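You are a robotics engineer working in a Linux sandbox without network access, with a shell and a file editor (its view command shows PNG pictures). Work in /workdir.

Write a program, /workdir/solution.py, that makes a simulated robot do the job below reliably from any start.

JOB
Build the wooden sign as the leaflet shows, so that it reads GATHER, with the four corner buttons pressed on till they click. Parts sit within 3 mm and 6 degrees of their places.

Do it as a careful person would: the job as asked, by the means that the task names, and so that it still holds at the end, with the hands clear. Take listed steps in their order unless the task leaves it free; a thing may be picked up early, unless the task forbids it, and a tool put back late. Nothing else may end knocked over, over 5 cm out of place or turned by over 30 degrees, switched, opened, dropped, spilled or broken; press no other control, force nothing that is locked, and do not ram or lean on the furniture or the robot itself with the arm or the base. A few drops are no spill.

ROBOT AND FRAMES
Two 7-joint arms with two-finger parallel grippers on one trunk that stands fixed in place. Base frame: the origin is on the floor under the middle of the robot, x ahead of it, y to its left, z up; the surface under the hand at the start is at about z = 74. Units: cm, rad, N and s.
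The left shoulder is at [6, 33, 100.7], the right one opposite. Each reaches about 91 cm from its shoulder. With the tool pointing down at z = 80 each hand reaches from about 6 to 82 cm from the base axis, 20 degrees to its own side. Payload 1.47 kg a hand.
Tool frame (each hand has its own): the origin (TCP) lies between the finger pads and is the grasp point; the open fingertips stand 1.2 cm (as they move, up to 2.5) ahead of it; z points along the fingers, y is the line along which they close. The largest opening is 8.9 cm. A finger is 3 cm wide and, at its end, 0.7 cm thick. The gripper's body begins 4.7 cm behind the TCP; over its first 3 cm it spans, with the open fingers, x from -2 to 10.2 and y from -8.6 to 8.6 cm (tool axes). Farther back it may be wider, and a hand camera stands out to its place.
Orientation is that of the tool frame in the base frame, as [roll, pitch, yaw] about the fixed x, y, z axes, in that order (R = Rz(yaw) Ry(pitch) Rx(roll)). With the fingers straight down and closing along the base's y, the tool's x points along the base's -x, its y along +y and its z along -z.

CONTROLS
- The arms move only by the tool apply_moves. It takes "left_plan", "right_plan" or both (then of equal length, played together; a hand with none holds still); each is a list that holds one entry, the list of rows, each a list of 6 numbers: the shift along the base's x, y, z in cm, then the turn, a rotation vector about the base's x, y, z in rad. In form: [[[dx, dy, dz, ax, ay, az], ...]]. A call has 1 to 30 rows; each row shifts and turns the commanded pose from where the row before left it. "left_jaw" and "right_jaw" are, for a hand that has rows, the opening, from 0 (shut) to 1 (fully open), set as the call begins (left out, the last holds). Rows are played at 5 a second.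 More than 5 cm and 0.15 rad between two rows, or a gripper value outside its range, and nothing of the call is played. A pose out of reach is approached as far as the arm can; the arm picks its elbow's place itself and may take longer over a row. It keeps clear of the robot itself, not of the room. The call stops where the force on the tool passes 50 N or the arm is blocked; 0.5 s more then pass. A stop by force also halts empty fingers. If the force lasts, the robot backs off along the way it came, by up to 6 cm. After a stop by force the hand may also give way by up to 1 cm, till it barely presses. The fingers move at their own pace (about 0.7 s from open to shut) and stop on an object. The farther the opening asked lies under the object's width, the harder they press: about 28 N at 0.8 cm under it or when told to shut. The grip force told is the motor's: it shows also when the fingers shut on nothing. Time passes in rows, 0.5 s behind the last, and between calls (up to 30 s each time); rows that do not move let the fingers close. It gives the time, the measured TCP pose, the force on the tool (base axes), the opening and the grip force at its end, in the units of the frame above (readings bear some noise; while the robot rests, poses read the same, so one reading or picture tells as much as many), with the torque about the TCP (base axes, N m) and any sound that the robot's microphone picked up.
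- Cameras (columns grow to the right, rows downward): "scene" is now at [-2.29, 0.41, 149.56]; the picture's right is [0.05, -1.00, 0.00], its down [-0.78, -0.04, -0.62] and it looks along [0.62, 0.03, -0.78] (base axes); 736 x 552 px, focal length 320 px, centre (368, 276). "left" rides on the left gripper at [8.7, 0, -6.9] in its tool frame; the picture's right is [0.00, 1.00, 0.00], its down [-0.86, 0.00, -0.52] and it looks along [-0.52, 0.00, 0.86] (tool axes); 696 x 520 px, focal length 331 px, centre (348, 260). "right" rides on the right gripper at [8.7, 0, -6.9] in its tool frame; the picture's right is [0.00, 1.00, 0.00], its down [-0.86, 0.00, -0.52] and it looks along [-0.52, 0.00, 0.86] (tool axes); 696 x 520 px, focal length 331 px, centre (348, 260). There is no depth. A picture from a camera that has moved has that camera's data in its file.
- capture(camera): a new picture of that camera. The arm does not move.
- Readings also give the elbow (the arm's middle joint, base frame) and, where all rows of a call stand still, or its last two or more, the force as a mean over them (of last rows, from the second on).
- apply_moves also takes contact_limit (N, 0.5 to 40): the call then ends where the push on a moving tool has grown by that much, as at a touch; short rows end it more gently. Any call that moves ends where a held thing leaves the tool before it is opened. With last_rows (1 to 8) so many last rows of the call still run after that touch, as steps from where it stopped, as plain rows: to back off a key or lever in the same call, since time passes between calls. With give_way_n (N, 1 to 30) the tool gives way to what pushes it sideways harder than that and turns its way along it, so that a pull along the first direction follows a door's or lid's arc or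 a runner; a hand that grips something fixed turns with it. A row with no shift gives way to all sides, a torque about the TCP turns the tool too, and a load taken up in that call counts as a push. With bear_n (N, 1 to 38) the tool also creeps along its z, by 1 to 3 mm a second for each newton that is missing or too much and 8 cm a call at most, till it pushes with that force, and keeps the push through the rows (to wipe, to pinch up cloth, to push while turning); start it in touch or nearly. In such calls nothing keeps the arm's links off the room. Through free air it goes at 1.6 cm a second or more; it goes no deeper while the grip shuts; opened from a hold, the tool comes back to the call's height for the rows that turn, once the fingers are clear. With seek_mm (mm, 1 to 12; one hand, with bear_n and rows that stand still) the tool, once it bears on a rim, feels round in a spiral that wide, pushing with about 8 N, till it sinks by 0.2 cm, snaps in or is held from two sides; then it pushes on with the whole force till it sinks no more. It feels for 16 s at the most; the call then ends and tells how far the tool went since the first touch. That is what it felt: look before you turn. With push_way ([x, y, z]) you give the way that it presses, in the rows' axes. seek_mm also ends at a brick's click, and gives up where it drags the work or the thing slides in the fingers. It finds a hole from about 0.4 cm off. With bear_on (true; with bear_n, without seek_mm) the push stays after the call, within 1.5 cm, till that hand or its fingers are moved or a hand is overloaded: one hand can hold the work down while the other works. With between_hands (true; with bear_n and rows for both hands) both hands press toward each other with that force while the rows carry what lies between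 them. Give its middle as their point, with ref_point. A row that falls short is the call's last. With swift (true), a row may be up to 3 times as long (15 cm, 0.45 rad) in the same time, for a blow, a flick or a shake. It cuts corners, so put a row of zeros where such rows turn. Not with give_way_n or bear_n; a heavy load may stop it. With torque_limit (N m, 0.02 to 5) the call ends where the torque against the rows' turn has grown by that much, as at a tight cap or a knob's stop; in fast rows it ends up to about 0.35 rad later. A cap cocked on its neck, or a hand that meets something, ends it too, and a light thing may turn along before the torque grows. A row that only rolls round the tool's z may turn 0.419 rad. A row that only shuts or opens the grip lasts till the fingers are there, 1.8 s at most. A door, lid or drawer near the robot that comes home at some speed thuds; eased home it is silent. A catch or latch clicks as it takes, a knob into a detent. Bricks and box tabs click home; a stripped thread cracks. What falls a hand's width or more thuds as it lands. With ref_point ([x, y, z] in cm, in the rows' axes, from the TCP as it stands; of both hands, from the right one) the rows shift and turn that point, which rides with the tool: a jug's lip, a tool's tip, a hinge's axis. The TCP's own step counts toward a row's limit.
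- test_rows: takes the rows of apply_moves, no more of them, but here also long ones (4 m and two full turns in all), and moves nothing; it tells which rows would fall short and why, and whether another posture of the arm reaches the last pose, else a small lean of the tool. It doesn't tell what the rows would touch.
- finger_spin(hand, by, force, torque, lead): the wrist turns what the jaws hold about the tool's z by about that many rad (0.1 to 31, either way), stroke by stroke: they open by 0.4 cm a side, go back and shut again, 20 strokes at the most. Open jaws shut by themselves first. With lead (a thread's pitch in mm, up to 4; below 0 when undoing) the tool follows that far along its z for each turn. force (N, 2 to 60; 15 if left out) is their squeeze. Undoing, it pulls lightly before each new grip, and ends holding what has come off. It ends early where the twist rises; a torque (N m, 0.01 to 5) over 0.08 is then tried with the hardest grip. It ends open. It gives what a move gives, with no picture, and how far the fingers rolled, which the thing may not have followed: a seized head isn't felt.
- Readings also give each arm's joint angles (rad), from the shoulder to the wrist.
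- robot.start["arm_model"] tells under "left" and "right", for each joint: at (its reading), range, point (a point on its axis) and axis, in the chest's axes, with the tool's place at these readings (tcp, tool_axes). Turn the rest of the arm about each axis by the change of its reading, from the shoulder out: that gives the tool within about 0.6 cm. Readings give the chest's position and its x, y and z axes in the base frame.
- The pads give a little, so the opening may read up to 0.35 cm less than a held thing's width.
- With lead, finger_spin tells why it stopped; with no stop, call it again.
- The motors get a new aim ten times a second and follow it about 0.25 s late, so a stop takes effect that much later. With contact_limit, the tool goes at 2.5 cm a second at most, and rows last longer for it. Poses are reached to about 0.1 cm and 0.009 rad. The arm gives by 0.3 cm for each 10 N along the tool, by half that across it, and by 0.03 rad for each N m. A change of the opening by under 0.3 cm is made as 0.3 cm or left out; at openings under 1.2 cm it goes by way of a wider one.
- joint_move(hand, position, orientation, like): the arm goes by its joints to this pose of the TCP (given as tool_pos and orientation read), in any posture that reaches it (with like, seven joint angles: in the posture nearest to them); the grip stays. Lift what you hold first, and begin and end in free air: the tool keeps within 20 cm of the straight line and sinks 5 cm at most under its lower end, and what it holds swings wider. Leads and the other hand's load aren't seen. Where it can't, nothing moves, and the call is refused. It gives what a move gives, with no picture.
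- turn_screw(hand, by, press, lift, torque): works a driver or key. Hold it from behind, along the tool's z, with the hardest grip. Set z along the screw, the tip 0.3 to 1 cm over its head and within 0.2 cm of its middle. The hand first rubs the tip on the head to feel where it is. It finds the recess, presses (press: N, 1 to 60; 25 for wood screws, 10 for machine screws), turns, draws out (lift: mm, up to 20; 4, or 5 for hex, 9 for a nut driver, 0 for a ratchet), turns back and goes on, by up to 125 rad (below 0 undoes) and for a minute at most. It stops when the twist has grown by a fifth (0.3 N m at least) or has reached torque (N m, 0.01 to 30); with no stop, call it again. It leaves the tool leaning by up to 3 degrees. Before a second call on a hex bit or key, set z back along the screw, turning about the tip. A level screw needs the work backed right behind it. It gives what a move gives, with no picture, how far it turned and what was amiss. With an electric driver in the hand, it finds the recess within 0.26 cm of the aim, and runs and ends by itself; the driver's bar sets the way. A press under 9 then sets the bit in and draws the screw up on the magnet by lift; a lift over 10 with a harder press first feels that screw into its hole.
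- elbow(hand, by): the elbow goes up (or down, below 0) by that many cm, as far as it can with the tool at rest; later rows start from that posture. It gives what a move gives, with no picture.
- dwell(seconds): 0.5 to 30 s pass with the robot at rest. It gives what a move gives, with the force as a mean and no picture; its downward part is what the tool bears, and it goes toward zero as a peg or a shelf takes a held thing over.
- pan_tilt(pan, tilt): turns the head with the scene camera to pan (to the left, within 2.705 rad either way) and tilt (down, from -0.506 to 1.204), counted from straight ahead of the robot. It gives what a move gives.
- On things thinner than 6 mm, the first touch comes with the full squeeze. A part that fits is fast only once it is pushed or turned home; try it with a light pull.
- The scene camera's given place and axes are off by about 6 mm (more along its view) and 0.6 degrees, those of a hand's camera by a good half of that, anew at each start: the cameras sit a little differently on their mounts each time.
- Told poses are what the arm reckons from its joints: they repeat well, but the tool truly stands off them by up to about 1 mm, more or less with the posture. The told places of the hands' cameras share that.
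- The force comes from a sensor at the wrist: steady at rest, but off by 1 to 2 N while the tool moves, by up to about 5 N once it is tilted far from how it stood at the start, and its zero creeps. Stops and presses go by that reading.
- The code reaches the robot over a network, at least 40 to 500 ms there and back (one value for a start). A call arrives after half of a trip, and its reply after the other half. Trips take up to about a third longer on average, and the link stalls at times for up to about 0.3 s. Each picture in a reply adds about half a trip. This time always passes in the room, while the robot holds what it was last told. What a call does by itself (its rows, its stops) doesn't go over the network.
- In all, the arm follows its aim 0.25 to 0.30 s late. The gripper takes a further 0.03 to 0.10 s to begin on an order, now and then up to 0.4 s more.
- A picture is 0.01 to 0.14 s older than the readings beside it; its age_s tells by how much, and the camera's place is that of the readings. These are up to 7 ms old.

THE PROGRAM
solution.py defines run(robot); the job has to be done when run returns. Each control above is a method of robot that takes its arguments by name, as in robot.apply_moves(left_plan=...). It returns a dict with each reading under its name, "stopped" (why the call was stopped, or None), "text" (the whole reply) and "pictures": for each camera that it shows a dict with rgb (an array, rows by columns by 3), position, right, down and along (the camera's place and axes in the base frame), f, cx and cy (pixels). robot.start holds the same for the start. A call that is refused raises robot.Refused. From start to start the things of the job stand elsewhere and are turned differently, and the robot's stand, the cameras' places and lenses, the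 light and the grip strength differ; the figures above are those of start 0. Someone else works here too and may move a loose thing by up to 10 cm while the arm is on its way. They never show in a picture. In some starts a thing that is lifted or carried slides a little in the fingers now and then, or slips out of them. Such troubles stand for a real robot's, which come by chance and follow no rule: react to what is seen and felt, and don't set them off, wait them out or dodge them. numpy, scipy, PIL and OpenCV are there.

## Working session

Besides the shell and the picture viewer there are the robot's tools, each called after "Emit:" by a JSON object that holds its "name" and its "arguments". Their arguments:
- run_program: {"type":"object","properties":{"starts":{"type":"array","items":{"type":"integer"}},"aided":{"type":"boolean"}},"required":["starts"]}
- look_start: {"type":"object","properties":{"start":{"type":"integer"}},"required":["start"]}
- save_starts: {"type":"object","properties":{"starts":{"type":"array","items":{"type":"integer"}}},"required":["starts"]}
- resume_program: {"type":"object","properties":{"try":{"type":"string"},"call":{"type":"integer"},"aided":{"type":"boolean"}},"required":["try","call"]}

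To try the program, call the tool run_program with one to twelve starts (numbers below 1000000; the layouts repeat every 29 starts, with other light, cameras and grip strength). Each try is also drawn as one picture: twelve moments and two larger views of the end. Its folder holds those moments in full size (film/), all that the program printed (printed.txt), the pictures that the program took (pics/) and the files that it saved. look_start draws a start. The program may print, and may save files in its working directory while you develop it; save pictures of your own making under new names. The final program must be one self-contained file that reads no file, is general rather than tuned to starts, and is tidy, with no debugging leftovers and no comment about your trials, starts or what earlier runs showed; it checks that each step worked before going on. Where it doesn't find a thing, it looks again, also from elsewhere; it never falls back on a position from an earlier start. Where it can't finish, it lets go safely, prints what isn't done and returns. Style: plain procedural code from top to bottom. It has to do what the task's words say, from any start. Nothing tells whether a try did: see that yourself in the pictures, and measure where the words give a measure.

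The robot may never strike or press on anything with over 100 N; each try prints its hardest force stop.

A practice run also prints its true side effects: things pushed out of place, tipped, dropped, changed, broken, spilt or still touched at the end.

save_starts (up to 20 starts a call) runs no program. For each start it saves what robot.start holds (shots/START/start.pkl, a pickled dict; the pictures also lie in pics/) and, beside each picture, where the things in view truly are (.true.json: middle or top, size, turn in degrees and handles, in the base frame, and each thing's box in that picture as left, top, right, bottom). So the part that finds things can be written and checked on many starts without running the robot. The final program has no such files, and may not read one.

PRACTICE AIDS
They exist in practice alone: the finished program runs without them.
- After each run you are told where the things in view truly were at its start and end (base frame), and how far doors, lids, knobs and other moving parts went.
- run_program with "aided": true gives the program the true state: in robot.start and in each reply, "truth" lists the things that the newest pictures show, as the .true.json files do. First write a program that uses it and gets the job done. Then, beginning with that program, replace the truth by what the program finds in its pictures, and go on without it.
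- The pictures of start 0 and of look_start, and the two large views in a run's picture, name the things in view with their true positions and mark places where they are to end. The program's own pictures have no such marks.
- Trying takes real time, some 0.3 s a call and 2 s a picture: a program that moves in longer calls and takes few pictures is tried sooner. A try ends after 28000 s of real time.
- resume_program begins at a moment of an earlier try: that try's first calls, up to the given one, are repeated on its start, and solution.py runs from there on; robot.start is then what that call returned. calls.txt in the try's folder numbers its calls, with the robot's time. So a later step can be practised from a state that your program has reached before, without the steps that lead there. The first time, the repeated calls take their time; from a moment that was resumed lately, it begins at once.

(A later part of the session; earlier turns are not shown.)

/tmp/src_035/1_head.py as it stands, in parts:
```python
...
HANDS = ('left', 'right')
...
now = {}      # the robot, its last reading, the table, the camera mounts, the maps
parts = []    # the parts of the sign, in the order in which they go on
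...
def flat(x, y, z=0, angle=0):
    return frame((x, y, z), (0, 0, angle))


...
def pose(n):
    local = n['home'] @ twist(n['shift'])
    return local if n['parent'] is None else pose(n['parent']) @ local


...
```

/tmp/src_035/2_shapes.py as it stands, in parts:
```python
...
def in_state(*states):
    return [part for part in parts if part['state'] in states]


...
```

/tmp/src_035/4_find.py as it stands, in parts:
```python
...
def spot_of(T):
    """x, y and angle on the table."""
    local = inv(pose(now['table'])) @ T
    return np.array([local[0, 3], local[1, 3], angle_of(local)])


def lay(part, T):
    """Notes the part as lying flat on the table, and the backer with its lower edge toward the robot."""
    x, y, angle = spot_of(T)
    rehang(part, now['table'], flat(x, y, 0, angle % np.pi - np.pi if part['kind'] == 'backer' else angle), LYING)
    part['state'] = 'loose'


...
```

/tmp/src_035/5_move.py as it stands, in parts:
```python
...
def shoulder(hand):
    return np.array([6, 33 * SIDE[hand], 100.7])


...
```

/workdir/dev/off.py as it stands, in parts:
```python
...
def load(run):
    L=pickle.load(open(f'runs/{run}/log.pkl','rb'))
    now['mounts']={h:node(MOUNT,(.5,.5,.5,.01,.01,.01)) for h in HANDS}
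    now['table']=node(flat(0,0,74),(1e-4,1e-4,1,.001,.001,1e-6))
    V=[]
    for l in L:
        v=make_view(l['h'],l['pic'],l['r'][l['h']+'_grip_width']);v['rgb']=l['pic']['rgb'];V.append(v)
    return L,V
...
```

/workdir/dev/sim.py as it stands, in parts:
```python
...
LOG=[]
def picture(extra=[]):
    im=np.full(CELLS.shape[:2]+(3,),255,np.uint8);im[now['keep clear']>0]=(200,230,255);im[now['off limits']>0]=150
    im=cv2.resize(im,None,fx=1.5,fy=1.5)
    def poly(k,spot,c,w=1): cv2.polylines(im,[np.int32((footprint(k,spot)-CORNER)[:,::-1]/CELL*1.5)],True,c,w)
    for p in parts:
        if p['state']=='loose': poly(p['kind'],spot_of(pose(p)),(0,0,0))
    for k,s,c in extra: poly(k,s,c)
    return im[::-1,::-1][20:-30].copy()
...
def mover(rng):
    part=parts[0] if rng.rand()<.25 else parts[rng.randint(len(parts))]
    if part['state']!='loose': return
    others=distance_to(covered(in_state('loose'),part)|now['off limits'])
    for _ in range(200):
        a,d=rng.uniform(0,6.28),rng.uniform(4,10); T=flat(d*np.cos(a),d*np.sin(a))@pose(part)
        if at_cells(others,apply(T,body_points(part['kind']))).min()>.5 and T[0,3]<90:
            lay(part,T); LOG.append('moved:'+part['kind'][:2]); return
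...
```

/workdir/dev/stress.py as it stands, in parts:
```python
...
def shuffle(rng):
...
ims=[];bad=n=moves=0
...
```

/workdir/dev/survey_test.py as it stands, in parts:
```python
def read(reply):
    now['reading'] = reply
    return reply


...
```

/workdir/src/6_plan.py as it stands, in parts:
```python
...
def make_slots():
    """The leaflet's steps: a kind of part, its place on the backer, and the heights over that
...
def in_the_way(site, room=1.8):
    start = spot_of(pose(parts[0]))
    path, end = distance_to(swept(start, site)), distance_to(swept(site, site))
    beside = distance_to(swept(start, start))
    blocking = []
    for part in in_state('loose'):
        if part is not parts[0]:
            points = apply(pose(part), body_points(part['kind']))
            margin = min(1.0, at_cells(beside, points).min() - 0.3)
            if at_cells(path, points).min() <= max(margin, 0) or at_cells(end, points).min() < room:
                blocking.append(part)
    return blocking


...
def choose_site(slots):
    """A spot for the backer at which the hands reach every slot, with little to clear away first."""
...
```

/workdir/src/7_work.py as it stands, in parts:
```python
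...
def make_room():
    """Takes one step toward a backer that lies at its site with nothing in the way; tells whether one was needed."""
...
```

```bash
cd /workdir; export OMP_NUM_THREADS=1 OPENBLAS_NUM_THREADS=1
TAG=a python dev/stress.py "[9]" "list(range(2,14))+[34]" full all > /tmp/a9.txt 2>&1 &
TAG=b python dev/sim.py "[9]" "range(14)" move all > /tmp/b9.txt 2>&1; wait; cut -c1-170 /tmp/a9.txt /tmp/b9.txt
```

```text
9 2 ok [56.    -8.    -1.745] p:lo p:lo p:sh p:H draw p:sh 16s
9 3 ok [59.     6.    -1.396] moved:bu p:lo p:lo p:R draw p:A 81s
9 4 ok [54.     2.    -1.571] p:lo p:lo p:sh p:E draw p:T 16s
9 5 ok [54.     2.    -1.571] moved:G p:lo p:lo p:T draw p:G 8s
9 6 ok [54.     2.    -1.571] p:lo p:lo p:A draw 10s
9 7 ok [54.     4.    -1.571] moved:A p:lo p:lo p:E p:R p:bu draw p:G 14s
9 8 ok [61.    -2.    -1.571] p:lo p:E draw p:H 30s
9 9 ok [61.    -6.    -1.571] moved:wh p:lo p:sh p:T draw 16s
9 10 ok [54.     4.    -1.571] p:lo p:lo p:bu p:bu draw 17s
9 11 ok [58.    -6.    -1.396] moved:sh p:sh p:lo p:lo p:G p:H p:bu draw 14s
9 12 ok [61.    -4.    -1.571] p:lo p:sh p:A p:bu p:bu p:bu draw 50s
9 13 ok [61.    -2.    -1.571] moved:lo p:lo p:bu p:bu p:bu p:bu draw p:R 49s
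9 34 ok [59.     4.    -1.396] p:lo p:lo p:lo p:lo p:lo p:G draw 52s
stuck 0 of 13 moves 6.2
9 0 ok [57.     4.    -1.396] moved:H p:lo p:lo p:sh p:A draw p:sh 35s
9 1 STUCK [57.     4.    -1.396] moved:ba p:lo p:lo p:sh p:A NODRAW 14s
9 2 ok [57.     4.    -1.396] moved:T p:lo p:lo p:sh p:A draw p:sh 24s
9 3 ok [57.     4.    -1.396] moved:bu p:lo p:lo p:sh p:A draw p:sh 18s
9 4 ok [57.     4.    -1.396] moved:lo p:lo p:lo p:sh p:A draw p:sh 24s
9 5 ok [60.    -6.    -1.571] moved:lo p:lo p:sh p:G p:A p:T draw p:sh 24s
9 6 ok [57.     4.    -1.396] moved:ba p:lo p:lo p:sh p:A draw p:sh 35s
9 7 ok [56.    -6.    -1.571] moved:ba p:lo p:lo p:sh p:G p:A p:T draw p:sh 11s
9 8 ok [57.     4.    -1.396] moved:te p:lo p:lo p:sh p:A draw p:sh 16s
9 9 ok [57.     4.    -1.396] moved:ba p:lo p:lo p:sh p:A draw p:sh 15s
9 10 ok [57.     4.    -1.396] moved:te p:lo p:lo p:sh p:A draw p:sh 16s
9 11 ok [57.     4.    -1.396] moved:bu p:lo p:lo p:sh p:A draw p:sh 24s
9 12 ok [57.     4.    -1.396] moved:lo p:lo p:lo p:sh p:A draw p:sh 27s
9 13 ok [57.     4.    -1.396] moved:sh p:lo p:lo p:sh p:A draw p:sh 23s
stuck 1 of 14
```

```bash
cd /workdir; cat > /tmp/c1.py <<'E'
import sys; sys.argv=['x']; __name__='x'
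exec(open('dev/sim.py').read())
for l in range(29):
    a,b=pickle.load(open(f'dev/surveys/{l}.pkl','rb'));now.clear();now.update(a,clicks=0);parts[:]=b
    s=spot_of(pose(parts[0]))
    best=min((norm((pose(parts[0])@flat(x,y))[:2,3]-shoulder(h)[:2]),h) for x in (-15,15) for y in (-3.3,3.3) for h in HANDS)
    print(l,s.round(2),best, 'wall',now['wall'])
l=9;seed=1
a,b=pickle.load(open(f'dev/surveys/{l}.pkl','rb'));now.clear();now.update(a,clicks=0);parts[:]=b
np.random.seed(seed);rng=np.random.RandomState(seed+1000*l)
for p in in_state('loose'): lay(p,pose(p)@flat(*rng.randn(2)*.05))
mover(rng);print(spot_of(pose(parts[0])))
E
python /tmp/c1.py; sed -n 1,228p src/5_move.py
```

```text
0 [62.81  1.84 -1.58] (np.float64(55.96210518014084), 'left') wall 60.400000000000006
1 [68.49  1.1  -1.13] (np.float64(56.670454291908996), 'left') wall 60.80000000000001
2 [67.61 -4.26 -1.59] (np.float64(59.70724254131084), 'right') wall 55.599999999999994
3 [67.17 10.51 -1.92] (np.float64(61.10290110329638), 'right') wall 70.80000000000001
4 [65.   17.4  -1.74] (np.float64(58.22931663954123), 'left') wall 75.20000000000002
5 [66.21 -1.48 -1.6 ] (np.float64(58.88704482900796), 'right') wall 61.20000000000002
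6 [66.28  7.31 -1.4 ] (np.float64(55.724233942774205), 'left') wall 66.0
7 [68.7   7.51 -1.76] (np.float64(62.49954956718404), 'right') wall 66.0
8 [66.86  2.11 -1.55] (np.float64(59.37389954372619), 'left') wall 61.20000000000002
9 [76.79 11.25 -1.58] (np.float64(67.98879566502346), 'left') wall 70.4
10 [69.03 -5.46 -1.52] (np.float64(61.76974159157076), 'right') wall 55.599999999999994
11 [70.32  4.26 -1.49] (np.float64(61.40344797696376), 'left') wall 65.60000000000002
12 [64.21 10.47 -1.62] (np.float64(56.08108701940578), 'left') wall 70.4
13 [67.84  9.23 -1.6 ] (np.float64(59.57750290996177), 'left') wall 65.60000000000002
14 [74.1  11.51 -1.58] (np.float64(65.22120240803979), 'left') wall 70.0
15 [67.29 -0.32 -1.6 ] (np.float64(60.19108809809308), 'right') wall 60.400000000000006
16 [65.66  3.32 -1.59] (np.float64(58.57196746510724), 'left') wall 60.80000000000001
17 [63.26 17.27 -1.47] (np.float64(52.53678262122697), 'left') wall 76.0
18 [66.2  -4.02 -1.57] (np.float64(58.598518132427), 'right') wall 55.20000000000002
19 [66.12  6.04 -1.57] (np.float64(58.05734759360516), 'left') wall 65.60000000000002
20 [68.4  1.5 -1.5] (np.float64(60.36449240582407), 'left') wall 60.80000000000001
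21 [67.9   1.64 -1.6 ] (np.float64(61.214762410914545), 'left') wall 60.80000000000001
22 [64.79 11.53 -1.62] (np.float64(56.6600943174421), 'left') wall 71.20000000000002
23 [65.18 -1.35 -1.57] (np.float64(58.37835730768658), 'right') wall 60.0
24 [64.13  8.5  -1.67] (np.float64(57.037493078825065), 'left') wall 65.20000000000002
25 [64.04  4.99 -1.62] (np.float64(56.98035405683611), 'left') wall 66.0
26 [69.86 -3.24 -1.64] (np.float64(61.414548397287895), 'right') wall 56.400000000000006
27 [71.03  6.61 -1.62] (np.float64(63.49868875986601), 'left') wall 65.60000000000002
28 [68.82  1.07 -1.52] (np.float64(61.19363871370888), 'left') wall 61.599999999999994
[81.79  10.613 -1.582]
# ---------------------------------------------------------------- moving the arms

STILL = [0.0] * 6
WIDEST = 8.9
TOUCH = 12    # N; a push that tells of a touch even with the tool tilted far
STEP, TURN_STEP = 0.1, np.radians(0.5)    # the finest steps that the arms make


def reading(hand, name):
    return now['reading'][f'{hand}_{name}']


def tool(hand):
    return frame(reading(hand, 'tool_pos'), Rotation.from_euler('xyz', reading(hand, 'orientation')).as_rotvec())


def raised(T, height):
    return flat(0, 0, height) @ T


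def shoulder(hand):
    return np.array([6, 33 * SIDE[hand], 100.7])


def nearer_hand(T):
    return 'left' if T[1, 3] > 0 else 'right'


def bearing(hand, T):
    return np.arctan2(*(T[:3, 3] - shoulder(hand))[1::-1])


def strain(hand, T):
    """How awkward a tool pose is for the arm: 0 is easy, infinite is out of reach or too near the
    wall on the left. The elbow swings outward as the hand rolls inward."""
    wrist = T[:3, 3] - 24.7 * T[:3, 2]
    x, y, z = (wrist - shoulder(hand)) @ T[:3, :3]
    stretch, roll = np.hypot(np.hypot(x, y) - 7.6, z), np.arctan2(y, x)
    if not 18 < stretch < 63.6 or abs(roll) > 2.6 or SIDE[hand] * T[1, 3] < -22:
        return np.inf
    gripper = T[1, 3] + max(8 * abs(T[1, 1]), 10.5 * T[1, 0] + 2 * abs(T[1, 1]))
    elbow = 32.3 + 0.4 * wrist[1] + 11 * np.clip(-roll, 0, 1.2) if hand == 'left' else -np.inf
    past_wall = max(gripper, wrist[1] + 7, elbow) - now['wall']
    if past_wall > 1:
        return np.inf
    return max(0, stretch - 61.5) * 0.5 + max(0, abs(roll) - 2.1) * 2 + max(0, past_wall + 2) * 0.3


def within_reach(hand, T):
    """The pose, drawn toward the shoulder and away from the wall as far as the arm needs."""
    back = np.array([np.cos(bearing(hand, T)), np.sin(bearing(hand, T)), 0])
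    shifts = [frame(-d * way) for d in range(25) for way in (back, np.array([0, SIDE[hand], 0]))]
    return next((shift @ T for shift in shifts if strain(hand, shift @ T) < 0.7), T)


def rows_to(hand, goal, pace):
    """Rows along a straight line, turning the way round that the wrist allows."""
    start = tool(hand)
    first, last = angle_of(start) + np.pi, angle_of(goal) + np.pi
    joint = SIDE[hand] * reading(hand, 'joint angles')[6]
    roll = wrap(first - bearing(hand, start))
    if abs(roll) > 2.5:
        roll = joint + wrap(roll - joint)
    swing = bearing(hand, goal) + wrap(last - bearing(hand, goal)) - bearing(hand, start) - roll
    upright = flat(0, 0, 0, -first) @ start
    lean, shift = turn_of(flat(0, 0, 0, -last) @ goal @ inv(upright)), goal[:3, 3] - start[:3, 3]
    count = int(max(norm(shift), 33 * np.hypot(swing, norm(lean))) / pace) + 1
    turns = [flat(0, 0, 0, first + swing * s) @ frame(turn=lean * s) @ upright for s in np.linspace(0, 1, count + 1)]
    return [np.r_[shift / count, turn_of(b @ inv(a))] for a, b in zip(turns, turns[1:])]


def play(hand, rows, opening=None, **options):
    """Plays the rows and lets the arm settle; tells whether nothing stopped it."""
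    rows = [[float(value) for value in row] for row in rows] + [STILL] * 2
    if opening is not None:
        options[hand + '_jaw'] = float(min(opening / WIDEST, 1))
    for first in range(0, len(rows), 30):
        now['reading'] = now['robot'].apply_moves(**{hand + '_plan': [rows[first:first + 30]]}, **options)
        now['clicks'] += bool(re.search('heard.*(snap|click)', now['reading']['text']))
        if now['reading']['stopped']:
            return False
    return True


def row_to(hand, goal):
    return np.r_[(goal - tool(hand))[:3, 3], turn_of(goal @ inv(tool(hand)))]


def is_at(hand, goal):
    return norm(row_to(hand, goal)[:3]) < 0.5 and norm(row_to(hand, goal)[3:]) < 0.03


def small_steps(row):
    count = int(max(norm(row[:3]), 20 * norm(row[3:]))) + 1
    return [row / count] * count


def travel(hand, goal, opening=None, pace=4.4, **options):
    """Tells whether the tool got there."""
    play(hand, rows_to(hand, goal, pace), opening, **options)
    return is_at(hand, goal)


def glide(hand, goal, **options):
    """Like travel, but slowly and by the shortest turn, for a tool that leans sideways."""
    play(hand, small_steps(row_to(hand, goal)), **options)
    return is_at(hand, goal)


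def rise(hand, height, pace=1.5, **options):
    """Goes straight up, or down, by a whole number of steps."""
    count = int(abs(height) / pace) + 1
    return play(hand, [(0, 0, round(height / STEP) * STEP / count, 0, 0, 0)] * count, **options)


def set_jaw(hand, opening):
    orders = {hand + '_plan': [[STILL]], hand + '_jaw': float(min(opening / WIDEST, 1))}
    now['reading'] = now['robot'].apply_moves(**orders)
    play(hand, [])


def rest(hand):
    """Takes an empty hand up and out of the way, with the elbow high again."""
    place = pointing((36, 44 * SIDE[hand], 102), 0.3 * SIDE[hand], 0.2)
    clear = pose(now['table'])[2, 3] + 12 - tool(hand)[2, 3]
    if clear > 0:
        rise(hand, clear, 3)
    travel(hand, place, WIDEST)
    try:
        now['reading'] = now['robot'].joint_move(
            hand=hand, position=place[:3, 3].tolist(), like=[0, -0.7, 0, 2.5, 0, 1.1, 0],
            orientation=Rotation.from_matrix(place[:3, :3]).as_euler('xyz').tolist())
    except now['robot'].Refused:
        pass


def told_mount(hand):
    """The camera's pose in the tool's frame, as the robot tells it."""
    return inv(tool(hand)) @ told_camera(now['robot'].capture(camera=hand)['pictures'][hand])


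def look(hand):
    view = make_view(hand, now['robot'].capture(camera=hand)['pictures'][hand], reading(hand, 'grip_width'))
    for part in parts:
        if part['state'] == 'held' and part['parent']['hand'] == hand:
            part['parent'] = view
    return view


def look_from(hand, x, y, height, heading, tilt):
    """Takes a picture with the camera at this place over the table; y and heading are to the hand's own side."""
    T = pointing((0, 0, 0), heading * SIDE[hand], tilt)
    T[:3, 3] = on_table(x, y * SIDE[hand])[:3, 3] + height * UP - (T @ MOUNT)[:3, 3]
    travel(hand, within_reach(hand, T), WIDEST)
    return look(hand)


def tour(stations):
    """Pictures of the table from these stations, taken by one hand after the other."""
    views = []
    for hand in HANDS:
        views += [look_from(hand, *station) for station in stations]
        rest(hand)
    return views


OVERVIEW = [(52, 47, 36, 0.2, 0.4), (74, 42, 33, 0, 0.54), (70, 12, 34, -0.3, 0.54), (50, 14, 30, -0.3, 0.3)]
ALL_ROUND = [(55, 20, 24, 1.3, 0), (60, 12, 22, 0.9, 0.6), (58, 4, 24, -2, 0.1), (56, 22, 22, -1.8, 0.7)]
CLOSER = [(50, 50, 22, 0.8, 0.1), (70, 50, 22, 0.5, 0.5), (80, 30, 24, 0, 0.7), (72, 8, 22, -0.4, 0.6),
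          (58, 28, 20, -1.2, 0.3), (48, 8, 22, -1.2, 0.1)]


def examine(part, place):
    """Looks at this place from four sides; tells whether the part lies there."""
    hand, views = nearer_hand(on_table(*place)), []
    spot = on_table(*place, bearing(hand, on_table(*place)))
    for heading in (-2, -0.7, 0.7, 2):
        over = pointing((0, 0, 14), heading) @ flat(6, 0)
        poses = [spot @ frame(turn=(0, -tilt, 0)) @ over for tilt in (0, 0.3, 0.6)]
        T = next((T for T in poses if strain(hand, T) < 0.7), within_reach(hand, poses[int(place[0] > 70) * 2]))
        if strain(hand, T) < np.inf:
            travel(hand, T, WIDEST)
            views.append(look(hand))
    rest(hand)
    return len(views) > 1 and fit_anyhow(views, part, place)


def hunt(views, part):
    """Examines the place where the part was last noted, and then those where its colour shows."""
    last = pose(part)
    places = [place for place in [last[:2, 3]] + stray_places(views, part) if at_cells(now['top'], place)]
    if not any(examine(part, place) for place in places):
        lay(part, last)
        part['state'] = 'lost'


def find_parts(views, doubted=None):
    """Brings the noted places of the loose parts up to date, examining any that is missing or doubted."""
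    for part in by_size():
        if part['state'] == 'loose' and home_in(nearest_views(views, part), part, False) < 0.45:
            part['state'] = 'lost'
    for part in by_size():
        if part['state'] == 'lost':
            search(views, part)
    for part in parts[1:]:
        if part['state'] == 'lost' or part is doubted:
            hunt(views, part)


def take_stock(doubted=None):
    """Looks the table over, and once more from closer by if a part is missing."""
    find_parts(tour(OVERVIEW), doubted)
    if in_state('lost'):
        find_parts(tour(OVERVIEW + CLOSER))


def survey(kinds, stations):
    """Maps the table, calibrates the cameras and finds parts of these kinds, all afresh."""
    parts[:] = [node(np.eye(4), LYING, kind=kind, state='lost', failures=0) for kind in kinds]
    now['mounts'] = {hand: node(told_mount(hand), MOUNTED) for hand in HANDS}
    views = tour(stations)
    map_table(views)
    calibrate(views)
    find_parts(views)
    fixed = np.uint8(~now['bare'] & (distance_to(covered(in_state('loose', 'astray'))) > 2.5))
    now['off limits'] = cv2.morphologyEx(fixed, cv2.MORPH_OPEN, np.ones((4, 4))) | (now['top'] == 0)
```

View /tmp/stuckb.png

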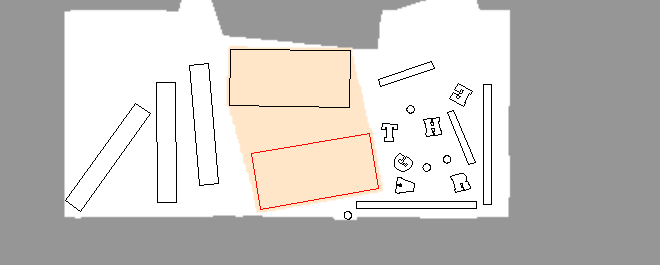

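```bash
cd /workdir; cat src/1_head.py src/2_shapes.py
```

```text
"""Builds the wooden sign GATHER with two arms and their hand cameras.

The parts are found by colour and then measured by fitting their edges to the
pictures; the same fit calibrates the cameras. The backer is drawn to a place
that both arms reach, and the parts go on in the leaflet's order, one hand
placing while the other watches. Lengths are in cm, angles in rad.
"""
import re

import cv2
import numpy as np
from numpy.linalg import inv, norm
from scipy.spatial.transform import Rotation

HANDS = ('left', 'right')
SIDE = {'left': 1, 'right': -1}
OTHER = {'left': 'right', 'right': 'left'}
UP = np.array([0.0, 0.0, 1.0])

now = {}      # the robot, its last reading, the table, the camera mounts, the maps
parts = []    # the parts of the sign, in the order in which they go on


# ---------------------------------------------------------------- poses (4 x 4 matrices)

def frame(place=(0, 0, 0), turn=(0, 0, 0)):
    T = np.eye(4)
    T[:3, :3] = cv2.Rodrigues(np.array(turn, float))[0]
    T[:3, 3] = place
    return T


def flat(x, y, z=0, angle=0):
    return frame((x, y, z), (0, 0, angle))


def twist(v):
    return frame(v[:3], v[3:])


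def turn_of(T):
    return Rotation.from_matrix(T[:3, :3]).as_rotvec()


def angle_of(T):
    """Which way a frame's x points on the table, however it is tipped about its y."""
    return np.arctan2(-T[0, 1], T[1, 1])


def apply(T, points):
    return np.asarray(points, float) @ T[:3, :3].T + T[:3, 3]


def wrap(angle):
    return (angle + np.pi) % (2 * np.pi) - np.pi


def pointing(place, heading, tilt=0):
    """A tool pose: fingers down, camera toward `heading`, fingers swung that way by `tilt`."""
    return flat(*place, heading) @ frame(turn=(0, -tilt, 0)) @ frame(turn=(np.pi, 0, 0))


MOUNT = frame((8.7, 0, -6.9), (0, -0.5435, 0)) @ flat(0, 0, 0, np.pi / 2)    # a hand's camera, roughly


def node(home, slack, parent=None, **more):
    """A pose that fits may shift from `home` in its parent's frame, by about `slack` on each axis."""
    return dict(home=home, shift=np.zeros(6), slack=slack, parent=parent, **more)


def pose(n):
    local = n['home'] @ twist(n['shift'])
    return local if n['parent'] is None else pose(n['parent']) @ local


def rehang(n, parent, home, slack):
    n.update(parent=parent, home=home, shift=np.zeros(6), slack=slack)


LYING = (3, 3, 0.01, 0.001, 0.001, 0.5)
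SEATED = (0.03, 0.03, 0.02, 0.002, 0.001, 0.004)
GRIPPED = (0.15, 0.1, 0.1, 0.015, 0.03, 0.015)
ANYHOW = (1, 1, 1, 0.2, 0.2, 0.2)
ARM = (0.05, 0.05, 0.04, 0.001, 0.001, 0.001)
MOUNTED = (0.5, 0.5, 0.7, 0.01, 0.01, 0.01)


# ---------------------------------------------------------------- the parts
# A part's x runs along it, the fingers close along its y, and z = 0 is its underside.
# An edge sample is: point, direction, the normals of its two faces, and whether it shows
# as a crease too or only as an outline.

POSTS = [(x, y) for x in (-15, 15) for y in (-6.5, 6.5)]
PEGS = [(-12.67, 1.43), (-10.13, -1.64), (-8.53, -1.85), (-6.28, 1.85), (-3.95, 1.85), (-1.59, -1.85),
        (0.66, 1.85), (3.94, -1.85), (5.26, 1.85), (8.55, -1.85), (9.86, 1.85), (13.14, -1.85)]
LETTER_PLACES = 4.6 * np.arange(6) - 11.5
OUTLINES = {  # x, y in 0.1 mm, with the letter to the left of each loop
    'G': ['184 192 132 214 72 227 13 230 -52 224 -107 206 -153 174 -187 125 -205 64 -210 -2 -206 -62 -189 -123 '
          '-157 -171 -111 -206 -57 -226 8 -230 72 -228 133 -216 182 -195 182 -82 210 -82 210 6 12 6 12 -82 '
          '42 -82 36 -118 1 -131 -29 -117 -37 -83 -35 89 -25 118 6 128 36 116 43 88 41 54 183 54'],
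    'A': ['98 230 -98 230 -188 -131 -210 -131 -210 -230 -25 -230 -25 -131 -56 -131 -47 -87 23 -87 31 -131 '
          '-2 -131 -2 -230 210 -230 210 -131 189 -131', '-12 100 11 -22 -36 -22'],
    'T': ['210 230 -210 230 -210 85 -112 85 -112 130 -80 130 -80 -131 -118 -131 -118 -230 118 -230 118 -131 '
          '80 -131 80 130 112 130 112 85 210 85'],
    'H': ['210 230 10 230 10 131 35 131 35 44 -35 44 -35 131 -10 131 -10 230 -210 230 -210 131 -184 131 '
          '-184 -131 -210 -131 -210 -230 -10 -230 -10 -131 -35 -131 -35 -36 35 -36 35 -131 10 -131 10 -230 '
          '210 -230 210 -131 184 -131 184 131 210 131'],
    'E': ['210 230 -210 230 -210 131 -180 131 -180 -131 -210 -131 -210 -230 210 -230 210 -38 68 -38 68 -131 '
          '-3 -131 -3 -30 51 -30 51 41 -3 41 -3 131 68 131 68 50 210 50'],
    'R': ['71 230 -210 230 -210 131 -184 131 -184 -131 -210 -131 -210 -230 9 -230 9 -131 -27 -131 -27 -39 '
          '1 -39 29 -52 34 -90 34 -230 210 -230 210 -131 184 -131 184 -79 171 -36 131 -14 167 14 185 59 '
          '188 109 176 165 148 201 111 221', '-27 131 7 131 28 119 32 84 26 49 3 37 -27 37']}
TINTS = {  # log(red / green), log(blue / green) and log(brightness), less the table's
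    'backer': (0.16, -0.01, 0.33), 'white slat': (0.07, 0.19, 0.43), 'teal slat': (-0.37, 0.18, 0.05),
    'long rail': (0.37, 0.05, -0.37), 'short rail': (0.37, 0.05, -0.37), 'button': (0.3, -0.55, 0.05),
    'G': (1.22, 0.24, 0.1), 'A': (0.57, -0.39, 0.3), 'T': (0.17, -0.65, 0.3),
    'H': (-0.51, -0.39, -0.22), 'E': (-0.29, 0.73, 0.1), 'R': (0.47, 0.81, 0.0)}


def edge(a, b, one, two, crease=1, step=0.25):
    a, b = np.array(a, float), np.array(b, float)
    count = max(1, round(norm(b - a) / step))
    along = (np.arange(count)[:, None] + 0.5) / count
    return np.c_[a + along * (b - a), np.tile(np.r_[(b - a) / norm(b - a), one, two, crease], (count, 1))]


def ring(x, y, z, radius, slope_one, slope_two, crease=1):
    angles = np.linspace(0, 2 * np.pi, 12 + int(24 * radius), endpoint=False)
    out = np.c_[np.cos(angles), np.sin(angles), 0 * angles]
    faces = [out * np.cos(slope) + UP * np.sin(slope) for slope in (slope_one, slope_two)]
    return np.c_[out * radius + (x, y, z), np.cross(UP, out), faces[0], faces[1], np.full(len(out), crease)]


def turned(x, y, foot, profile):
    """An upright cylinder that goes over into this profile of radii and heights."""
    radius, neck = profile[0]
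    steps = np.diff([(radius, foot), *profile, (0, profile[-1][1])], axis=0)
    slopes = np.arctan2(-steps[:, 0], steps[:, 1])
    edges = [ring(x, y, foot, radius, -np.pi / 2, 0)]
    edges += [ring(x, y, z, r, below, above, 0) for (r, z), below, above in zip(profile, slopes, slopes[1:])]
    for angle in np.linspace(0, 2 * np.pi, 32, endpoint=False):
        one, out, two = ((np.cos(angle + d), np.sin(angle + d), 0) for d in (-np.pi / 32, 0, np.pi / 32))
        at = np.multiply(out, radius) + (x, y, 0)
        edges.append(edge(at + foot * UP, at + neck * UP, one, two, 0, 0.15))
    return np.vstack(edges)


def pin(x, y, radius, foot, top, chamfer):
    return turned(x, y, foot, [(radius, top - chamfer), (radius - chamfer, top)])


def holes(places, radius, bottom=None, top=None):
    """The rims of holes that open at these heights of an underside and a top."""
    return np.vstack([ring(x, y, z, radius, np.pi, slope) for x, y in places
                      for z, slope in ((bottom, -np.pi / 2), (top, np.pi / 2)) if z is not None])


def prism(loop, bottom, top):
    edges = []
    for before, a, b in zip(np.roll(loop, 1, 0), loop, np.roll(loop, -1, 0)):
        last, out = (np.r_[d[1], -d[0], 0] / norm(d) for d in (a - before, b - a))
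        step = 0.5 if norm(b - a) > 10 else 0.2
        edges += [edge([*a, top], [*b, top], out, UP, 1, step), edge([*a, bottom], [*b, bottom], out, -UP, 1, step)]
        if np.cross(last, out)[2] > 0:
            edges.append(edge([*a, bottom], [*a, top], last, out, 0))
    return np.vstack(edges)


def oblong(half_x, half_y):
    return np.array([(half_x, half_y), (-half_x, half_y), (-half_x, -half_y), (half_x, -half_y)], float)


def box(half_x, half_y, bottom, top, x=0, y=0):
    return (x - half_x, y - half_y, bottom), (x + half_x, y + half_y, top)


def lapped(half, lap, cut):
    """A rail whose ends keep the heights `lap` and lack the heights `cut`."""
    whole, middle = prism(oblong(half, 1), *lap), prism(oblong(half - 2, 1), *cut)
    return np.vstack([whole[(abs(whole[:, 2] - 0.8) > 0.01) | (abs(whole[:, 0]) > half - 2)],
                      middle[(abs(middle[:, 2] - 0.8) > 0.01) | (abs(middle[:, 0]) > half - 2.01)],
                      holes([(1 - half, 0), (half - 1, 0)], 0.425, *lap)])


def shape(outline, height, edges, boxes):
    return dict(outline=outline, half=outline.max(0), height=height, edges=np.vstack(edges), boxes=np.array(boxes),
                size=np.r_[outline.max(0), height / 2], middle=flat(0, 0, height / 2))


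def make_shapes():
    slat, rim = oblong(16, 2.475), ring(0, 0, 0, 1, 0, 0)[:, :2]
    dome = [(np.cos(a), 1.03 + 0.57 * np.sin(a)) for a in np.arange(8) * np.pi / 16]
    shapes = {
        'backer': shape(oblong(16, 7.5), 0.85,
                        [prism(oblong(16, 7.5), 0, 0.85)] + [pin(x, y, 0.39, 0.85, 4.4, 0.1) for x, y in POSTS]
                        + [pin(x, 0, 0.29, 0.85, 1.75, 0.1) for x in (-15, 15)],
                        [box(16, 7.5, 0, 0.85)] + [box(0.3, 0.3, 0, 4.4, x, y) for x, y in POSTS]),
        'white slat': shape(slat, 1,
                            [prism(slat, 0, 1), holes([(-15, 0), (15, 0)], 0.33, 0, 1)]
                            + [pin(x, y, 0.25, 1, 1.72, 0.12) for x, y in PEGS],
                            [box(16, 2.475, 0, 1)] + [box(0.2, 0.2, 0, 1.7, x, y) for x, y in PEGS]),
        'teal slat': shape(slat, 1, [prism(slat, 0, 1), holes([(-15, -1.5), (15, -1.5)], 0.43, top=1)],
                           [box(16, 2.475, 0, 1)]),
        'long rail': shape(oblong(16, 1), 1.6, [lapped(16, (0, 0.8), (0.8, 1.6))],
                           [box(16, 1, 0, 0.8), box(14, 1, 0, 1.6)]),
        'short rail': shape(oblong(7.5, 1), 1.6, [lapped(7.5, (0.8, 1.6), (0, 0.8))],
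                            [box(7.5, 1, 0.8, 1.6), box(5.5, 1, 0, 1.6)]),
        'button': shape(rim, 1.6, [turned(0, 0, 0, dome), holes([(0, 0)], 0.42, 0)],
                        [box(0.9, 0.4, 0, 1.1), box(0.4, 0.9, 0, 1.1), box(0.7, 0.7, 0, 1.1), box(0.35, 0.35, 0, 1.5)]),
    }
    for i, (letter, texts) in enumerate(OUTLINES.items()):
        loops = [np.array(text.split(), float).reshape(-1, 2) / 100 for text in texts]
        sockets = holes(np.subtract(PEGS[2 * i:2 * i + 2], (LETTER_PLACES[i], 0)), 0.24, 0)
        walls = [prism(loop, 0, 1.6) for loop in loops]
        shapes[letter] = shape(loops[0], 1.6, walls + [sockets], [box(2.1, 2.3, 0, 1.6)])
    return shapes


SHAPES = make_shapes()


def is_long(kind):
    return SHAPES[kind]['half'][0] > 10


def is_small(kind):
    return SHAPES[kind]['half'][0] < 3


def in_state(*states):
    return [part for part in parts if part['state'] in states]


def misfit(part, goal):
    """How far the part's corners are from where `goal` has them."""
    if part['kind'] == 'button':
        return norm((pose(part) - goal)[:3, 3])
    corners = np.c_[oblong(*SHAPES[part['kind']]['half']), np.zeros(4)]
    return norm(apply(pose(part), corners) - apply(goal, corners), axis=1).max()
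```

```bash
cd /workdir; cat dev/debug.py; cat dev/inject_resume.py; cat dev/inject_off.py | head -60; cat dev/sub.py; grep -h -i "moved\|lost" runs/03[12]*/dbg.txt | head -20; ls runs | tail -30
```

```text
# ================= development only
import pickle, time, traceback, copy
np.set_printoptions(precision=3, suppress=True, linewidth=200)
DBG = dict(n=0, log=[], truth=None, views=[], calls=0)
NAMES={'sign backer':'backer','white slat':'white slat','teal slat':'teal slat','long frame rail':'long rail','short frame rail':'short rail','gold corner button':'button','red letter':'G','orange letter':'A','yellow letter':'T','green letter':'H','blue letter':'E','purple letter':'R'}
OUT = open('dbg.txt', 'w')
def say(*a):
    print('%5.0f #%d' % (now['reading']['t'], DBG['calls']), *a, file=OUT, flush=True)
def brief(*a):
    say(*a); DBG.setdefault('brief', []).append(' '.join(str(x) for x in a))
def hook(name, after=None, before=None):
    f = globals()[name]
    def g(*a, **k):
        if before: before(*a, **k)
        r = f(*a, **k)
        if after: after(r, *a, **k)
        return r
    globals()[name] = g
def a_view(v, hand, picture, opening):
    v['id'] = DBG['n']; DBG['n'] += 1; v['rgb'] = picture['rgb']
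    cv2.imwrite('v%03d.png' % v['id'], picture['rgb'][..., ::-1])
    DBG['log'].append(dict(h=hand, pic={k: x for k, x in picture.items() if k != 'rgb'}, r={k: x for k, x in now['reading'].items() if k not in ('pictures', 'text', 'arm_model')}))
    DBG['views'] = DBG['views'][-1:] + [v]
hook('make_view', a_view)
def light(n, memo):
    if n is None: return None
    if id(n) not in memo:
        memo[id(n)] = {k: copy.deepcopy(x) for k, x in n.items() if k not in ('parent', 'slopes', 'grain', 'tint', 'rgb')}
        memo[id(n)]['parent'] = light(n['parent'], memo)
    return memo[id(n)]
def state():
    memo = {}
    return dict(parts=[light(p, memo) for p in parts], table=light(now['table'], memo), mounts={h: light(m, memo) for h, m in now['mounts'].items()}, tint=now.get('table tint'))
def a_look(v, hand): DBG['log'][-1]['state'] = state()
hook('look', a_look)
def a_play(r, hand, rows, opening=None, **o):
    R = now['reading']
    if R['stopped'] and 'left the tool' in R['stopped']: brief('  SLIP', [p['kind'] for p in parts if p['state'] == 'held'], R[hand + '_tool_pos'])
    if R['stopped'] and 'blocked' in R['stopped']: brief('  BLOCKED', hand, R['stopped'][30:90])
    if not r or 'contact_limit' in o:
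        say('  play', hand, len(rows), np.sum(rows, 0) if len(rows) else '', o, 'z', R[hand + '_tool_pos'][2], 'F', R[hand + '_wrist_force'], 'T', R[hand + '_torque'], 'w', R[hand + '_grip_width'], (R['stopped'] or '')[:75])
hook('play', a_play)
def a_travel(r, hand, goal, *a, **k):
    if not r: brief('  TRAVEL SHORT', hand, goal[:3, 3], (tool(hand) - goal)[:3, 3], turn_of(tool(hand) @ inv(goal)), reading(hand, 'joint angles'), now['reading']['stopped'])
hook('travel', a_travel)
hook('home_in', lambda r, views, part, any_: say('  home_in', part['kind'], 'v', [v['id'] for v in views], '%.2f' % r, spot_of(pose(part))) if len(views) == 1 or r < .55 else None)
hook('search', lambda r, views, part: say('  search', part['kind'], r, spot_of(pose(part))) if now.get('off limits') is not None or not r else None)
def b_pick(g):
    say('PICK', g['part']['kind'], g['hand'], spot_of(pose(g['part'])), 'hold', g['hold'][:3, 3], 'tilt %.2f' % np.arccos(-g['hold'][2, 2].clip(-1, 1)), 'askew', g['askew'], 'cost %.1f %.1f' % (g['cost'], g['crowding']), 'open %.1f' % g['opening'], 'spot' in g and spot_of(g['spot']), g.get('drop'))
hook('pick_up', lambda r, g: (say if r else brief)('  picked' if r else 'PICK FAILED', g['part']['kind'], reading(g['hand'], 'grip_width'), reading(g['hand'], 'joint angles')), b_pick)
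hook('put_down', lambda r, g, s: (say if r else brief)('  put_down', g['part']['kind'], r))
hook('tidy_up', None, lambda g: brief('TIDY', g['part']['kind'], g['part']['state']))
hook('choose_site', lambda r, s: say('SITE', r, spot_of(pose(parts[0])), [p['kind'] for p in in_the_way(r)] if r is not None else ''))
hook('draw_backer', lambda r, s: say('DRAWN', spot_of(pose(parts[0]))))
hook('survey', lambda r, *a: say('SURVEY', pose(now['table'])[2], [m['shift'] for m in now['mounts'].values()], [p['kind'] for p in parts if p['state'] == 'lost']))
def a_study(r, g):
    p = g['part']; views = DBG['views'][-2:] if is_long(p['kind']) else DBG['views'][-1:]
    e = inv(seat_of(g)) @ pose(p)
    say('  study', r, 'v', [v['id'] for v in views], 'err', e[:3, 3], np.degrees(turn_of(e)).round(2), 'inhand', p['shift'][:3], np.degrees(p['shift'][3:]).round(2), 'agree %.2f %.2f' % (agreement(views, p), agreement(views, parts[0])), 'sign', spot_of(pose(parts[0])) * (1, 1, 57.296))
hook('study', a_study)
hook('sink', lambda r, g, e: None if r else brief('  SINK FAILED', g['part']['kind']))
hook('sits_well', lambda r, g: None if r else brief('  NOT SEATED', g['part']['kind']))
hook('press', None, lambda g, a, f: brief('  PRESS', g['part']['kind'], a, f))
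hook('put_on', lambda r, g, s: (say if r else brief)('  put_on', g['part']['kind'], r))
_run = run
def run(robot):
    for name in ('apply_moves', 'capture', 'joint_move', 'dwell'):
        def counted(*a, _f=getattr(robot, name), **k):
            DBG['calls'] += 1
            r = _f(*a, **k)
            if 'truth' in r and r.get('pictures'): DBG['truth'] = r['truth']
            for line in r.get('text', '').splitlines():
                if any(w in line.lower() for w in ('sound', 'click', 'thud', 'heard')): say('  SOUND', line, [k for k in r if 'sound' in k])
            return r
        setattr(robot, name, counted)
    t0 = time.process_time()
    try:
        _run(robot)
    except Exception:
        print(traceback.format_exc()[-900:])
    pickle.dump(DBG['log'], open('log.pkl', 'wb')); pickle.dump((DBG.get('exams'), now.get('off limits'), now.get('top')), open('exams.pkl', 'wb'))
    print('\n'.join(x[:110] for x in DBG.get('brief', [])[:10]))
    print('placed', sum(p['state'] == 'placed' for p in parts), 'pics', DBG['n'], 'cpu %.0f' % (time.process_time() - t0))

def a_anyhow(r, views, part, place):
    T = pose(part); m = T @ SHAPES[part['kind']]['middle']
    DBG.setdefault('exams', []).append(dict(ids=[v['id'] for v in views], part=[i for i, p in enumerate(parts) if p is part][0], place=place, T=T, truth=DBG.get('truth'), ok=r))
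    say('  EXAMINED', part['kind'], part['state'], 'v', [v['id'] for v in views], 'mid', m[:3, 3], 'up', T[:3, 2], 'agree %.2f' % agreement(views, part), [(t['centre'], t['tilt']) for t in DBG.get('truth') or [] if NAMES.get(t['name']) == part['kind'] and norm(np.array(t['centre'][:2]) - place) < 15])
hook('fit_anyhow', a_anyhow)
def a_right(g, part):
    if g is None: return brief('  NO RIGHTING PLAN', part['kind'])
    P = g['goal'] @ inv(g['at']) @ pose(part)
    say('RIGHTING', part['kind'], g['hand'], 'at', g['at'][:3, 3], 'z', g['at'][:3, 2], 'goal', g['goal'][:3, 3], 'z', g['goal'][:3, 2], 'tip %.0f -> %.0f' % (np.degrees(np.arccos(pose(part)[2, 2].clip(-1, 1))), np.degrees(np.arccos(P[2, 2].clip(-1, 1)))), 'cost %.1f' % g['cost'])
hook('plan_righting', a_right)
hook('plan_nudge', lambda r, p: brief('NUDGE', p['kind'], spot_of(pose(p)), r and (r[0], r[1][:3, 3], r[1][:3, 2], r[2])))
hook('set_jaw', lambda r, h, o: say('  jaw', h, o, reading(h, 'grip_width')) if o == 0 else None)
_agreement = agreement
def b_insp():
    global agreement
    def logged(views, part, lengthwise=True):
        r = _agreement(views, part, lengthwise); DBG.setdefault('insp', []).append('%s %.2f' % (part['kind'][:2], r)); return r
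    agreement = logged
hook('inspect_sign', lambda r: say('INSPECT v', DBG['n'] - 4, DBG.get('insp')), b_insp)
import os
if os.path.exists('/workdir/dev/inject.py'): exec(open('/workdir/dev/inject.py').read())
# continues an earlier try from its logged state
def prepare(slots):
    run, i = '/workdir/runs/029_start167/', 166
    st = pickle.load(open(run + 'log.pkl', 'rb'))[i]['state']
    now['mounts'], now['table'], now['table tint'] = st['mounts'], st['table'], st['tint']
    parts[:] = st['parts']
    _, now['off limits'], now['top'] = pickle.load(open(run + 'exams.pkl', 'rb'))
    now['keep clear'] = now['off limits']
    now['wall'] = CELLS[now['top'] > 0][:, 1].max()
    now['site'] = spot_of(pose(parts[0]))
    for slot in slots:
        for part in in_state('placed'):
            if part['kind'] == slot['kind'] and norm((part['home'] - slot['place'])[:3, 3]) < 0.1:
                slot['part'] = part
    for part in parts: part['failures'] = 0
    say([(p['kind'], p['state']) for p in parts])
    return True
_make_slots = make_slots
def make_slots(): return _make_slots()[:7]
# drops parts on purpose, to exercise the recovery
INJ = dict(rng=np.random.RandomState(), done=set(), n=0)
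_carry_over = carry_over
def carry_over(grip, goal):
    part, rng, hand = grip['part'], INJ['rng'], grip['hand']
    chance = {'white slat': .3, 'teal slat': .3, 'long rail': .35, 'short rail': .35, 'button': .3}.get(part['kind'], .3)
    if 'place' not in grip or id(part) in INJ['done'] or INJ['n'] >= 5 or rng.rand() > chance:
        INJ['done'].add(id(part)) if 'place' in grip else None
        return _carry_over(grip, goal)
    INJ['done'].add(id(part)); INJ['n'] += 1
    small = SHAPES[part['kind']]['half'][0] < 3
    if rng.rand() < .5:
        mode = 'sign'
        _carry_over(grip, flat(*rng.uniform(-3, 3, 2)) @ goal @ flat(0, 0, 0, rng.uniform(-.5, .5)))
    else:
        mode = 'tumble'
        spots = [s for _, s in free_spots(part, [hand]) if strain(hand, s @ grip['hold']) < .1 and 50 < s[0, 3] < 62]
        if spots: _carry_over(grip, spots[0])
        if 'slat' not in part['kind']:
            travel(hand, raised(tool(hand), 1) @ frame(turn=(0, -rng.uniform(.7, 1.2), 0) if small else (rng.choice([-1, 1]) * rng.uniform(.6, 1.1), 0, 0)))
    brief('INJECT', part['kind'], mode)
    set_jaw(hand, WIDEST); set_jaw(hand, 0)
    return False
def sub(f,a,b):
    s=open('src/'+f).read(); assert s.count(a)==1,(f,s.count(a),a); open('src/'+f,'w').write(s.replace(a,b))
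def repl(f,name,new):
    """replace the top-level def `name` by `new`"""
    import re
    s=open('src/'+f).read(); m=re.search(r'^def %s\(.*?(?=\n\n\n|\n*\Z)'%name,s,re.S|re.M); assert m,name
    open('src/'+f,'w').write(s[:m.start()]+new.strip('\n')+s[m.end():])
031_start301
031_start302
031_start303
031_start304
031_start305
031_start306
031_start307
032_start308
032_start309
032_start310
032_start311
032_start312
032_start313
032_start314
032_start315
033_start316
033_start317
033_start318
033_start319
033_start320
033_start321
033_start322
034_start1
035_start323
035_start324
035_start325
035_start326
035_start327
035_start328
035_start329
```

```bash
cd /workdir; cat > /tmp/c2.py <<'E'
import sys; sys.argv=['x','[]','[]']
exec(open('dev/stress.py').read())
l,seed=9,34
a,b=pickle.load(open(f'dev/surveys/{l}.pkl','rb'));now.clear();now.update(a,clicks=0);parts[:]=b;LOG.clear()
now['keep clear']=now['off limits'];np.random.seed(seed);rng=np.random.RandomState(seed+1000*l)
shuffle(rng);slots=make_slots();now['site']=choose_site(slots);ims=[]
def put_down(grip,spot):
    print(grip['part']['kind'],[i for i,p in enumerate(parts) if p is grip['part']],spot_of(pose(grip['part'])),'->',spot_of(spot));lay(grip['part'],spot);
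    print('  blocking',[p['kind'] for p in in_the_way(now['site'])])
    ims.append(picture([('backer',now['site'],(0,0,255))]));return True
while make_room(): pass
cv2.imwrite('/tmp/x.png',np.vstack(ims[:4]))
E
OMP_NUM_THREADS=1 python /tmp/c2.py; sed -n 1,110p src/4_find.py
```

```text
# ---------------------------------------------------------------- finding things on the table

CELL = 0.4
CORNER = np.array([24.0, -88.0])
CELLS = CORNER + CELL * lattice(np.arange(210), np.arange(440)).reshape(210, 440, 2)
TABLE_WIDTH = 120.5
TINT_WEIGHTS = np.array([1, 1, 0.35])


def on_table(x, y, angle=0):
    return pose(now['table']) @ flat(x, y, 0, angle)


def spot_of(T):
    """x, y and angle on the table."""
    local = inv(pose(now['table'])) @ T
    return np.array([local[0, 3], local[1, 3], angle_of(local)])


def lay(part, T):
    """Notes the part as lying flat on the table, and the backer with its lower edge toward the robot."""
    x, y, angle = spot_of(T)
    rehang(part, now['table'], flat(x, y, 0, angle % np.pi - np.pi if part['kind'] == 'backer' else angle), LYING)
    part['state'] = 'loose'


def from_above(view, height):
    """The view's tints over the table's cells at this height, and which cells it shows."""
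    points = apply(pose(now['table']), np.dstack([CELLS, np.full(CELLS.shape[:2], height)]))
    pixels = project(view, points)
    shown = (abs(pixels - view['centre']) < view['centre'] - 3).all(2)
    gripper = hand_boxes(view['opening']) + np.array([[-0.35], [0.35]])
    shown[shown] = ~hidden(camera(view)[:3, 3], points[shown], [(pose(view), gripper)])
    return sample(view['tint'], pixels), shown


def mosaic(views, height, kind=None):
    """For each cell at this height, how like this kind of part, or else the table, it looks in the views."""
    total, count = np.zeros(CELLS.shape[:2], np.float32), 1e-3
    for view in views:
        tints, shown = from_above(view, height)
        tints = tints - now['table tint'][view['hand']]
        total += shown * (like_part(tints, kind, view['hand']) if kind else like_table(tints))
        count = count + shown
    return (total / count).astype(np.float32)


def likeness(tints, wanted):
    tints, wanted = tints * TINT_WEIGHTS, wanted * TINT_WEIGHTS
    size, length = norm(tints, axis=-1) + 1e-6, norm(wanted) + 1e-6
    apart = np.arccos(np.clip(tints @ wanted / size / length, -1, 1))
    return np.exp(-(apart / 0.5) ** 2 - (np.log(size / length) / 0.8) ** 2)


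def like_part(tints, kind, hand):
    """Goes by the part's own tint, and by what is left of it where the camera clips bright colours."""
    red, blue, top = now['table tint'][hand] + TINTS[kind]
    logs = np.array([red, 0, blue])
    clipped = tint_of(*np.minimum(logs - logs.max() + top, np.log(258))) - now['table tint'][hand]
    return np.maximum(likeness(tints, TINTS[kind]), likeness(tints, clipped))


def like_table(tints):
    return norm(tints * (1, 0.8, 0.09), axis=2) < 0.11


def paint(grid, outline, corner=CORNER):
    cv2.fillConvexPoly(grid, cv2.convexHull(np.int32((outline[:, 1::-1] - corner[::-1]) / CELL * 16)), 1, shift=4)


def footprint(kind, spot):
    outline = SHAPES[kind]['outline']
    return apply(flat(*spot[:2], 0, spot[2]), np.c_[outline, 0 * outline[:, 0]])[:, :2]


def at_cells(grid, places):
    index = np.rint((places[..., :2] - CORNER) / CELL).astype(int).clip(0, np.array(grid.shape) - 1)
    return grid[index[..., 0], index[..., 1]]


def distance_to(cells):
    return cv2.distanceTransform(np.uint8(cells == 0), cv2.DIST_L2, 5) * CELL


def covered(things, but=None):
    """The cells under these parts."""
    grid = np.zeros(CELLS.shape[:2], np.uint8)
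    for part in things:
        if part is not but:
            paint(grid, footprint(part['kind'], spot_of(pose(part))))
    return grid


def map_table(views):
    """Learns the table's tint, its extent, and where on it something other than a part stands."""
    middle = (abs(CELLS - (65, 0)) < (20, 42)).all(2)
    now['table tint'] = {}
    for hand in HANDS:
        seen = [from_above(view, 0) for view in views if view['hand'] == hand]
        now['table tint'][hand] = np.median(np.vstack([tints[shown & middle] for tints, shown in seen]), 0)
    bare = cv2.morphologyEx(np.uint8(mosaic(views, 0) > 0.5), cv2.MORPH_OPEN, np.ones((3, 3)))
    _, labels, stats, _ = cv2.connectedComponentsWithStats(bare)
    bare = np.isin(labels, 1 + np.flatnonzero(stats[1:, cv2.CC_STAT_AREA] > 1000))
    bare &= CELLS[..., 1] < CELLS[bare][:, 1].min() + TABLE_WIDTH    # in glare, the wall on the left looks the same
    now['top'] = np.zeros(bare.shape, np.uint8)
    paint(now['top'], CELLS[bare])
    now['bare'], now['wall'] = bare, CELLS[bare][:, 1].max()
    now['off limits'] = now['keep clear'] = np.uint8(now['top'] == 0)

Traceback (most recent call last):
  File "/tmp/c2.py", line 2, in <module>
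    exec(open('dev/stress.py').read())
    ~~~~^^^^^^^^^^^^^^^^^^^^^^^^^^^^^^
  File "<string>", line 31, in <module>
ZeroDivisionError: division by zero
```

```bash
cd /workdir; sed -i "s|^exec(open('dev/stress.py').read())|exec(open('dev/stress.py').read().split('ims=\[\]')[0])|" /tmp/c2.py; OMP_NUM_THREADS=1 python /tmp/c2.py
```

```text
long rail [4] [49.745  2.847  1.596] -> [49.    -9.     1.702]
  blocking ['long rail', 'G']
long rail [5] [56.908 10.533  1.432] -> [ 69. -16.   0.]
  blocking ['long rail', 'G']
long rail [5] [ 69. -16.   0.] -> [ 69. -16.   0.]
  blocking ['long rail', 'G']
long rail [5] [ 69. -16.   0.] -> [ 69. -16.   0.]
  blocking ['long rail', 'G']
long rail [5] [ 69. -16.   0.] -> [ 70.    -16.      0.131]
  blocking ['G']
G [12] [ 68.594 -10.48   -1.225] -> [ 50.    -41.     -0.131]
  blocking []
```

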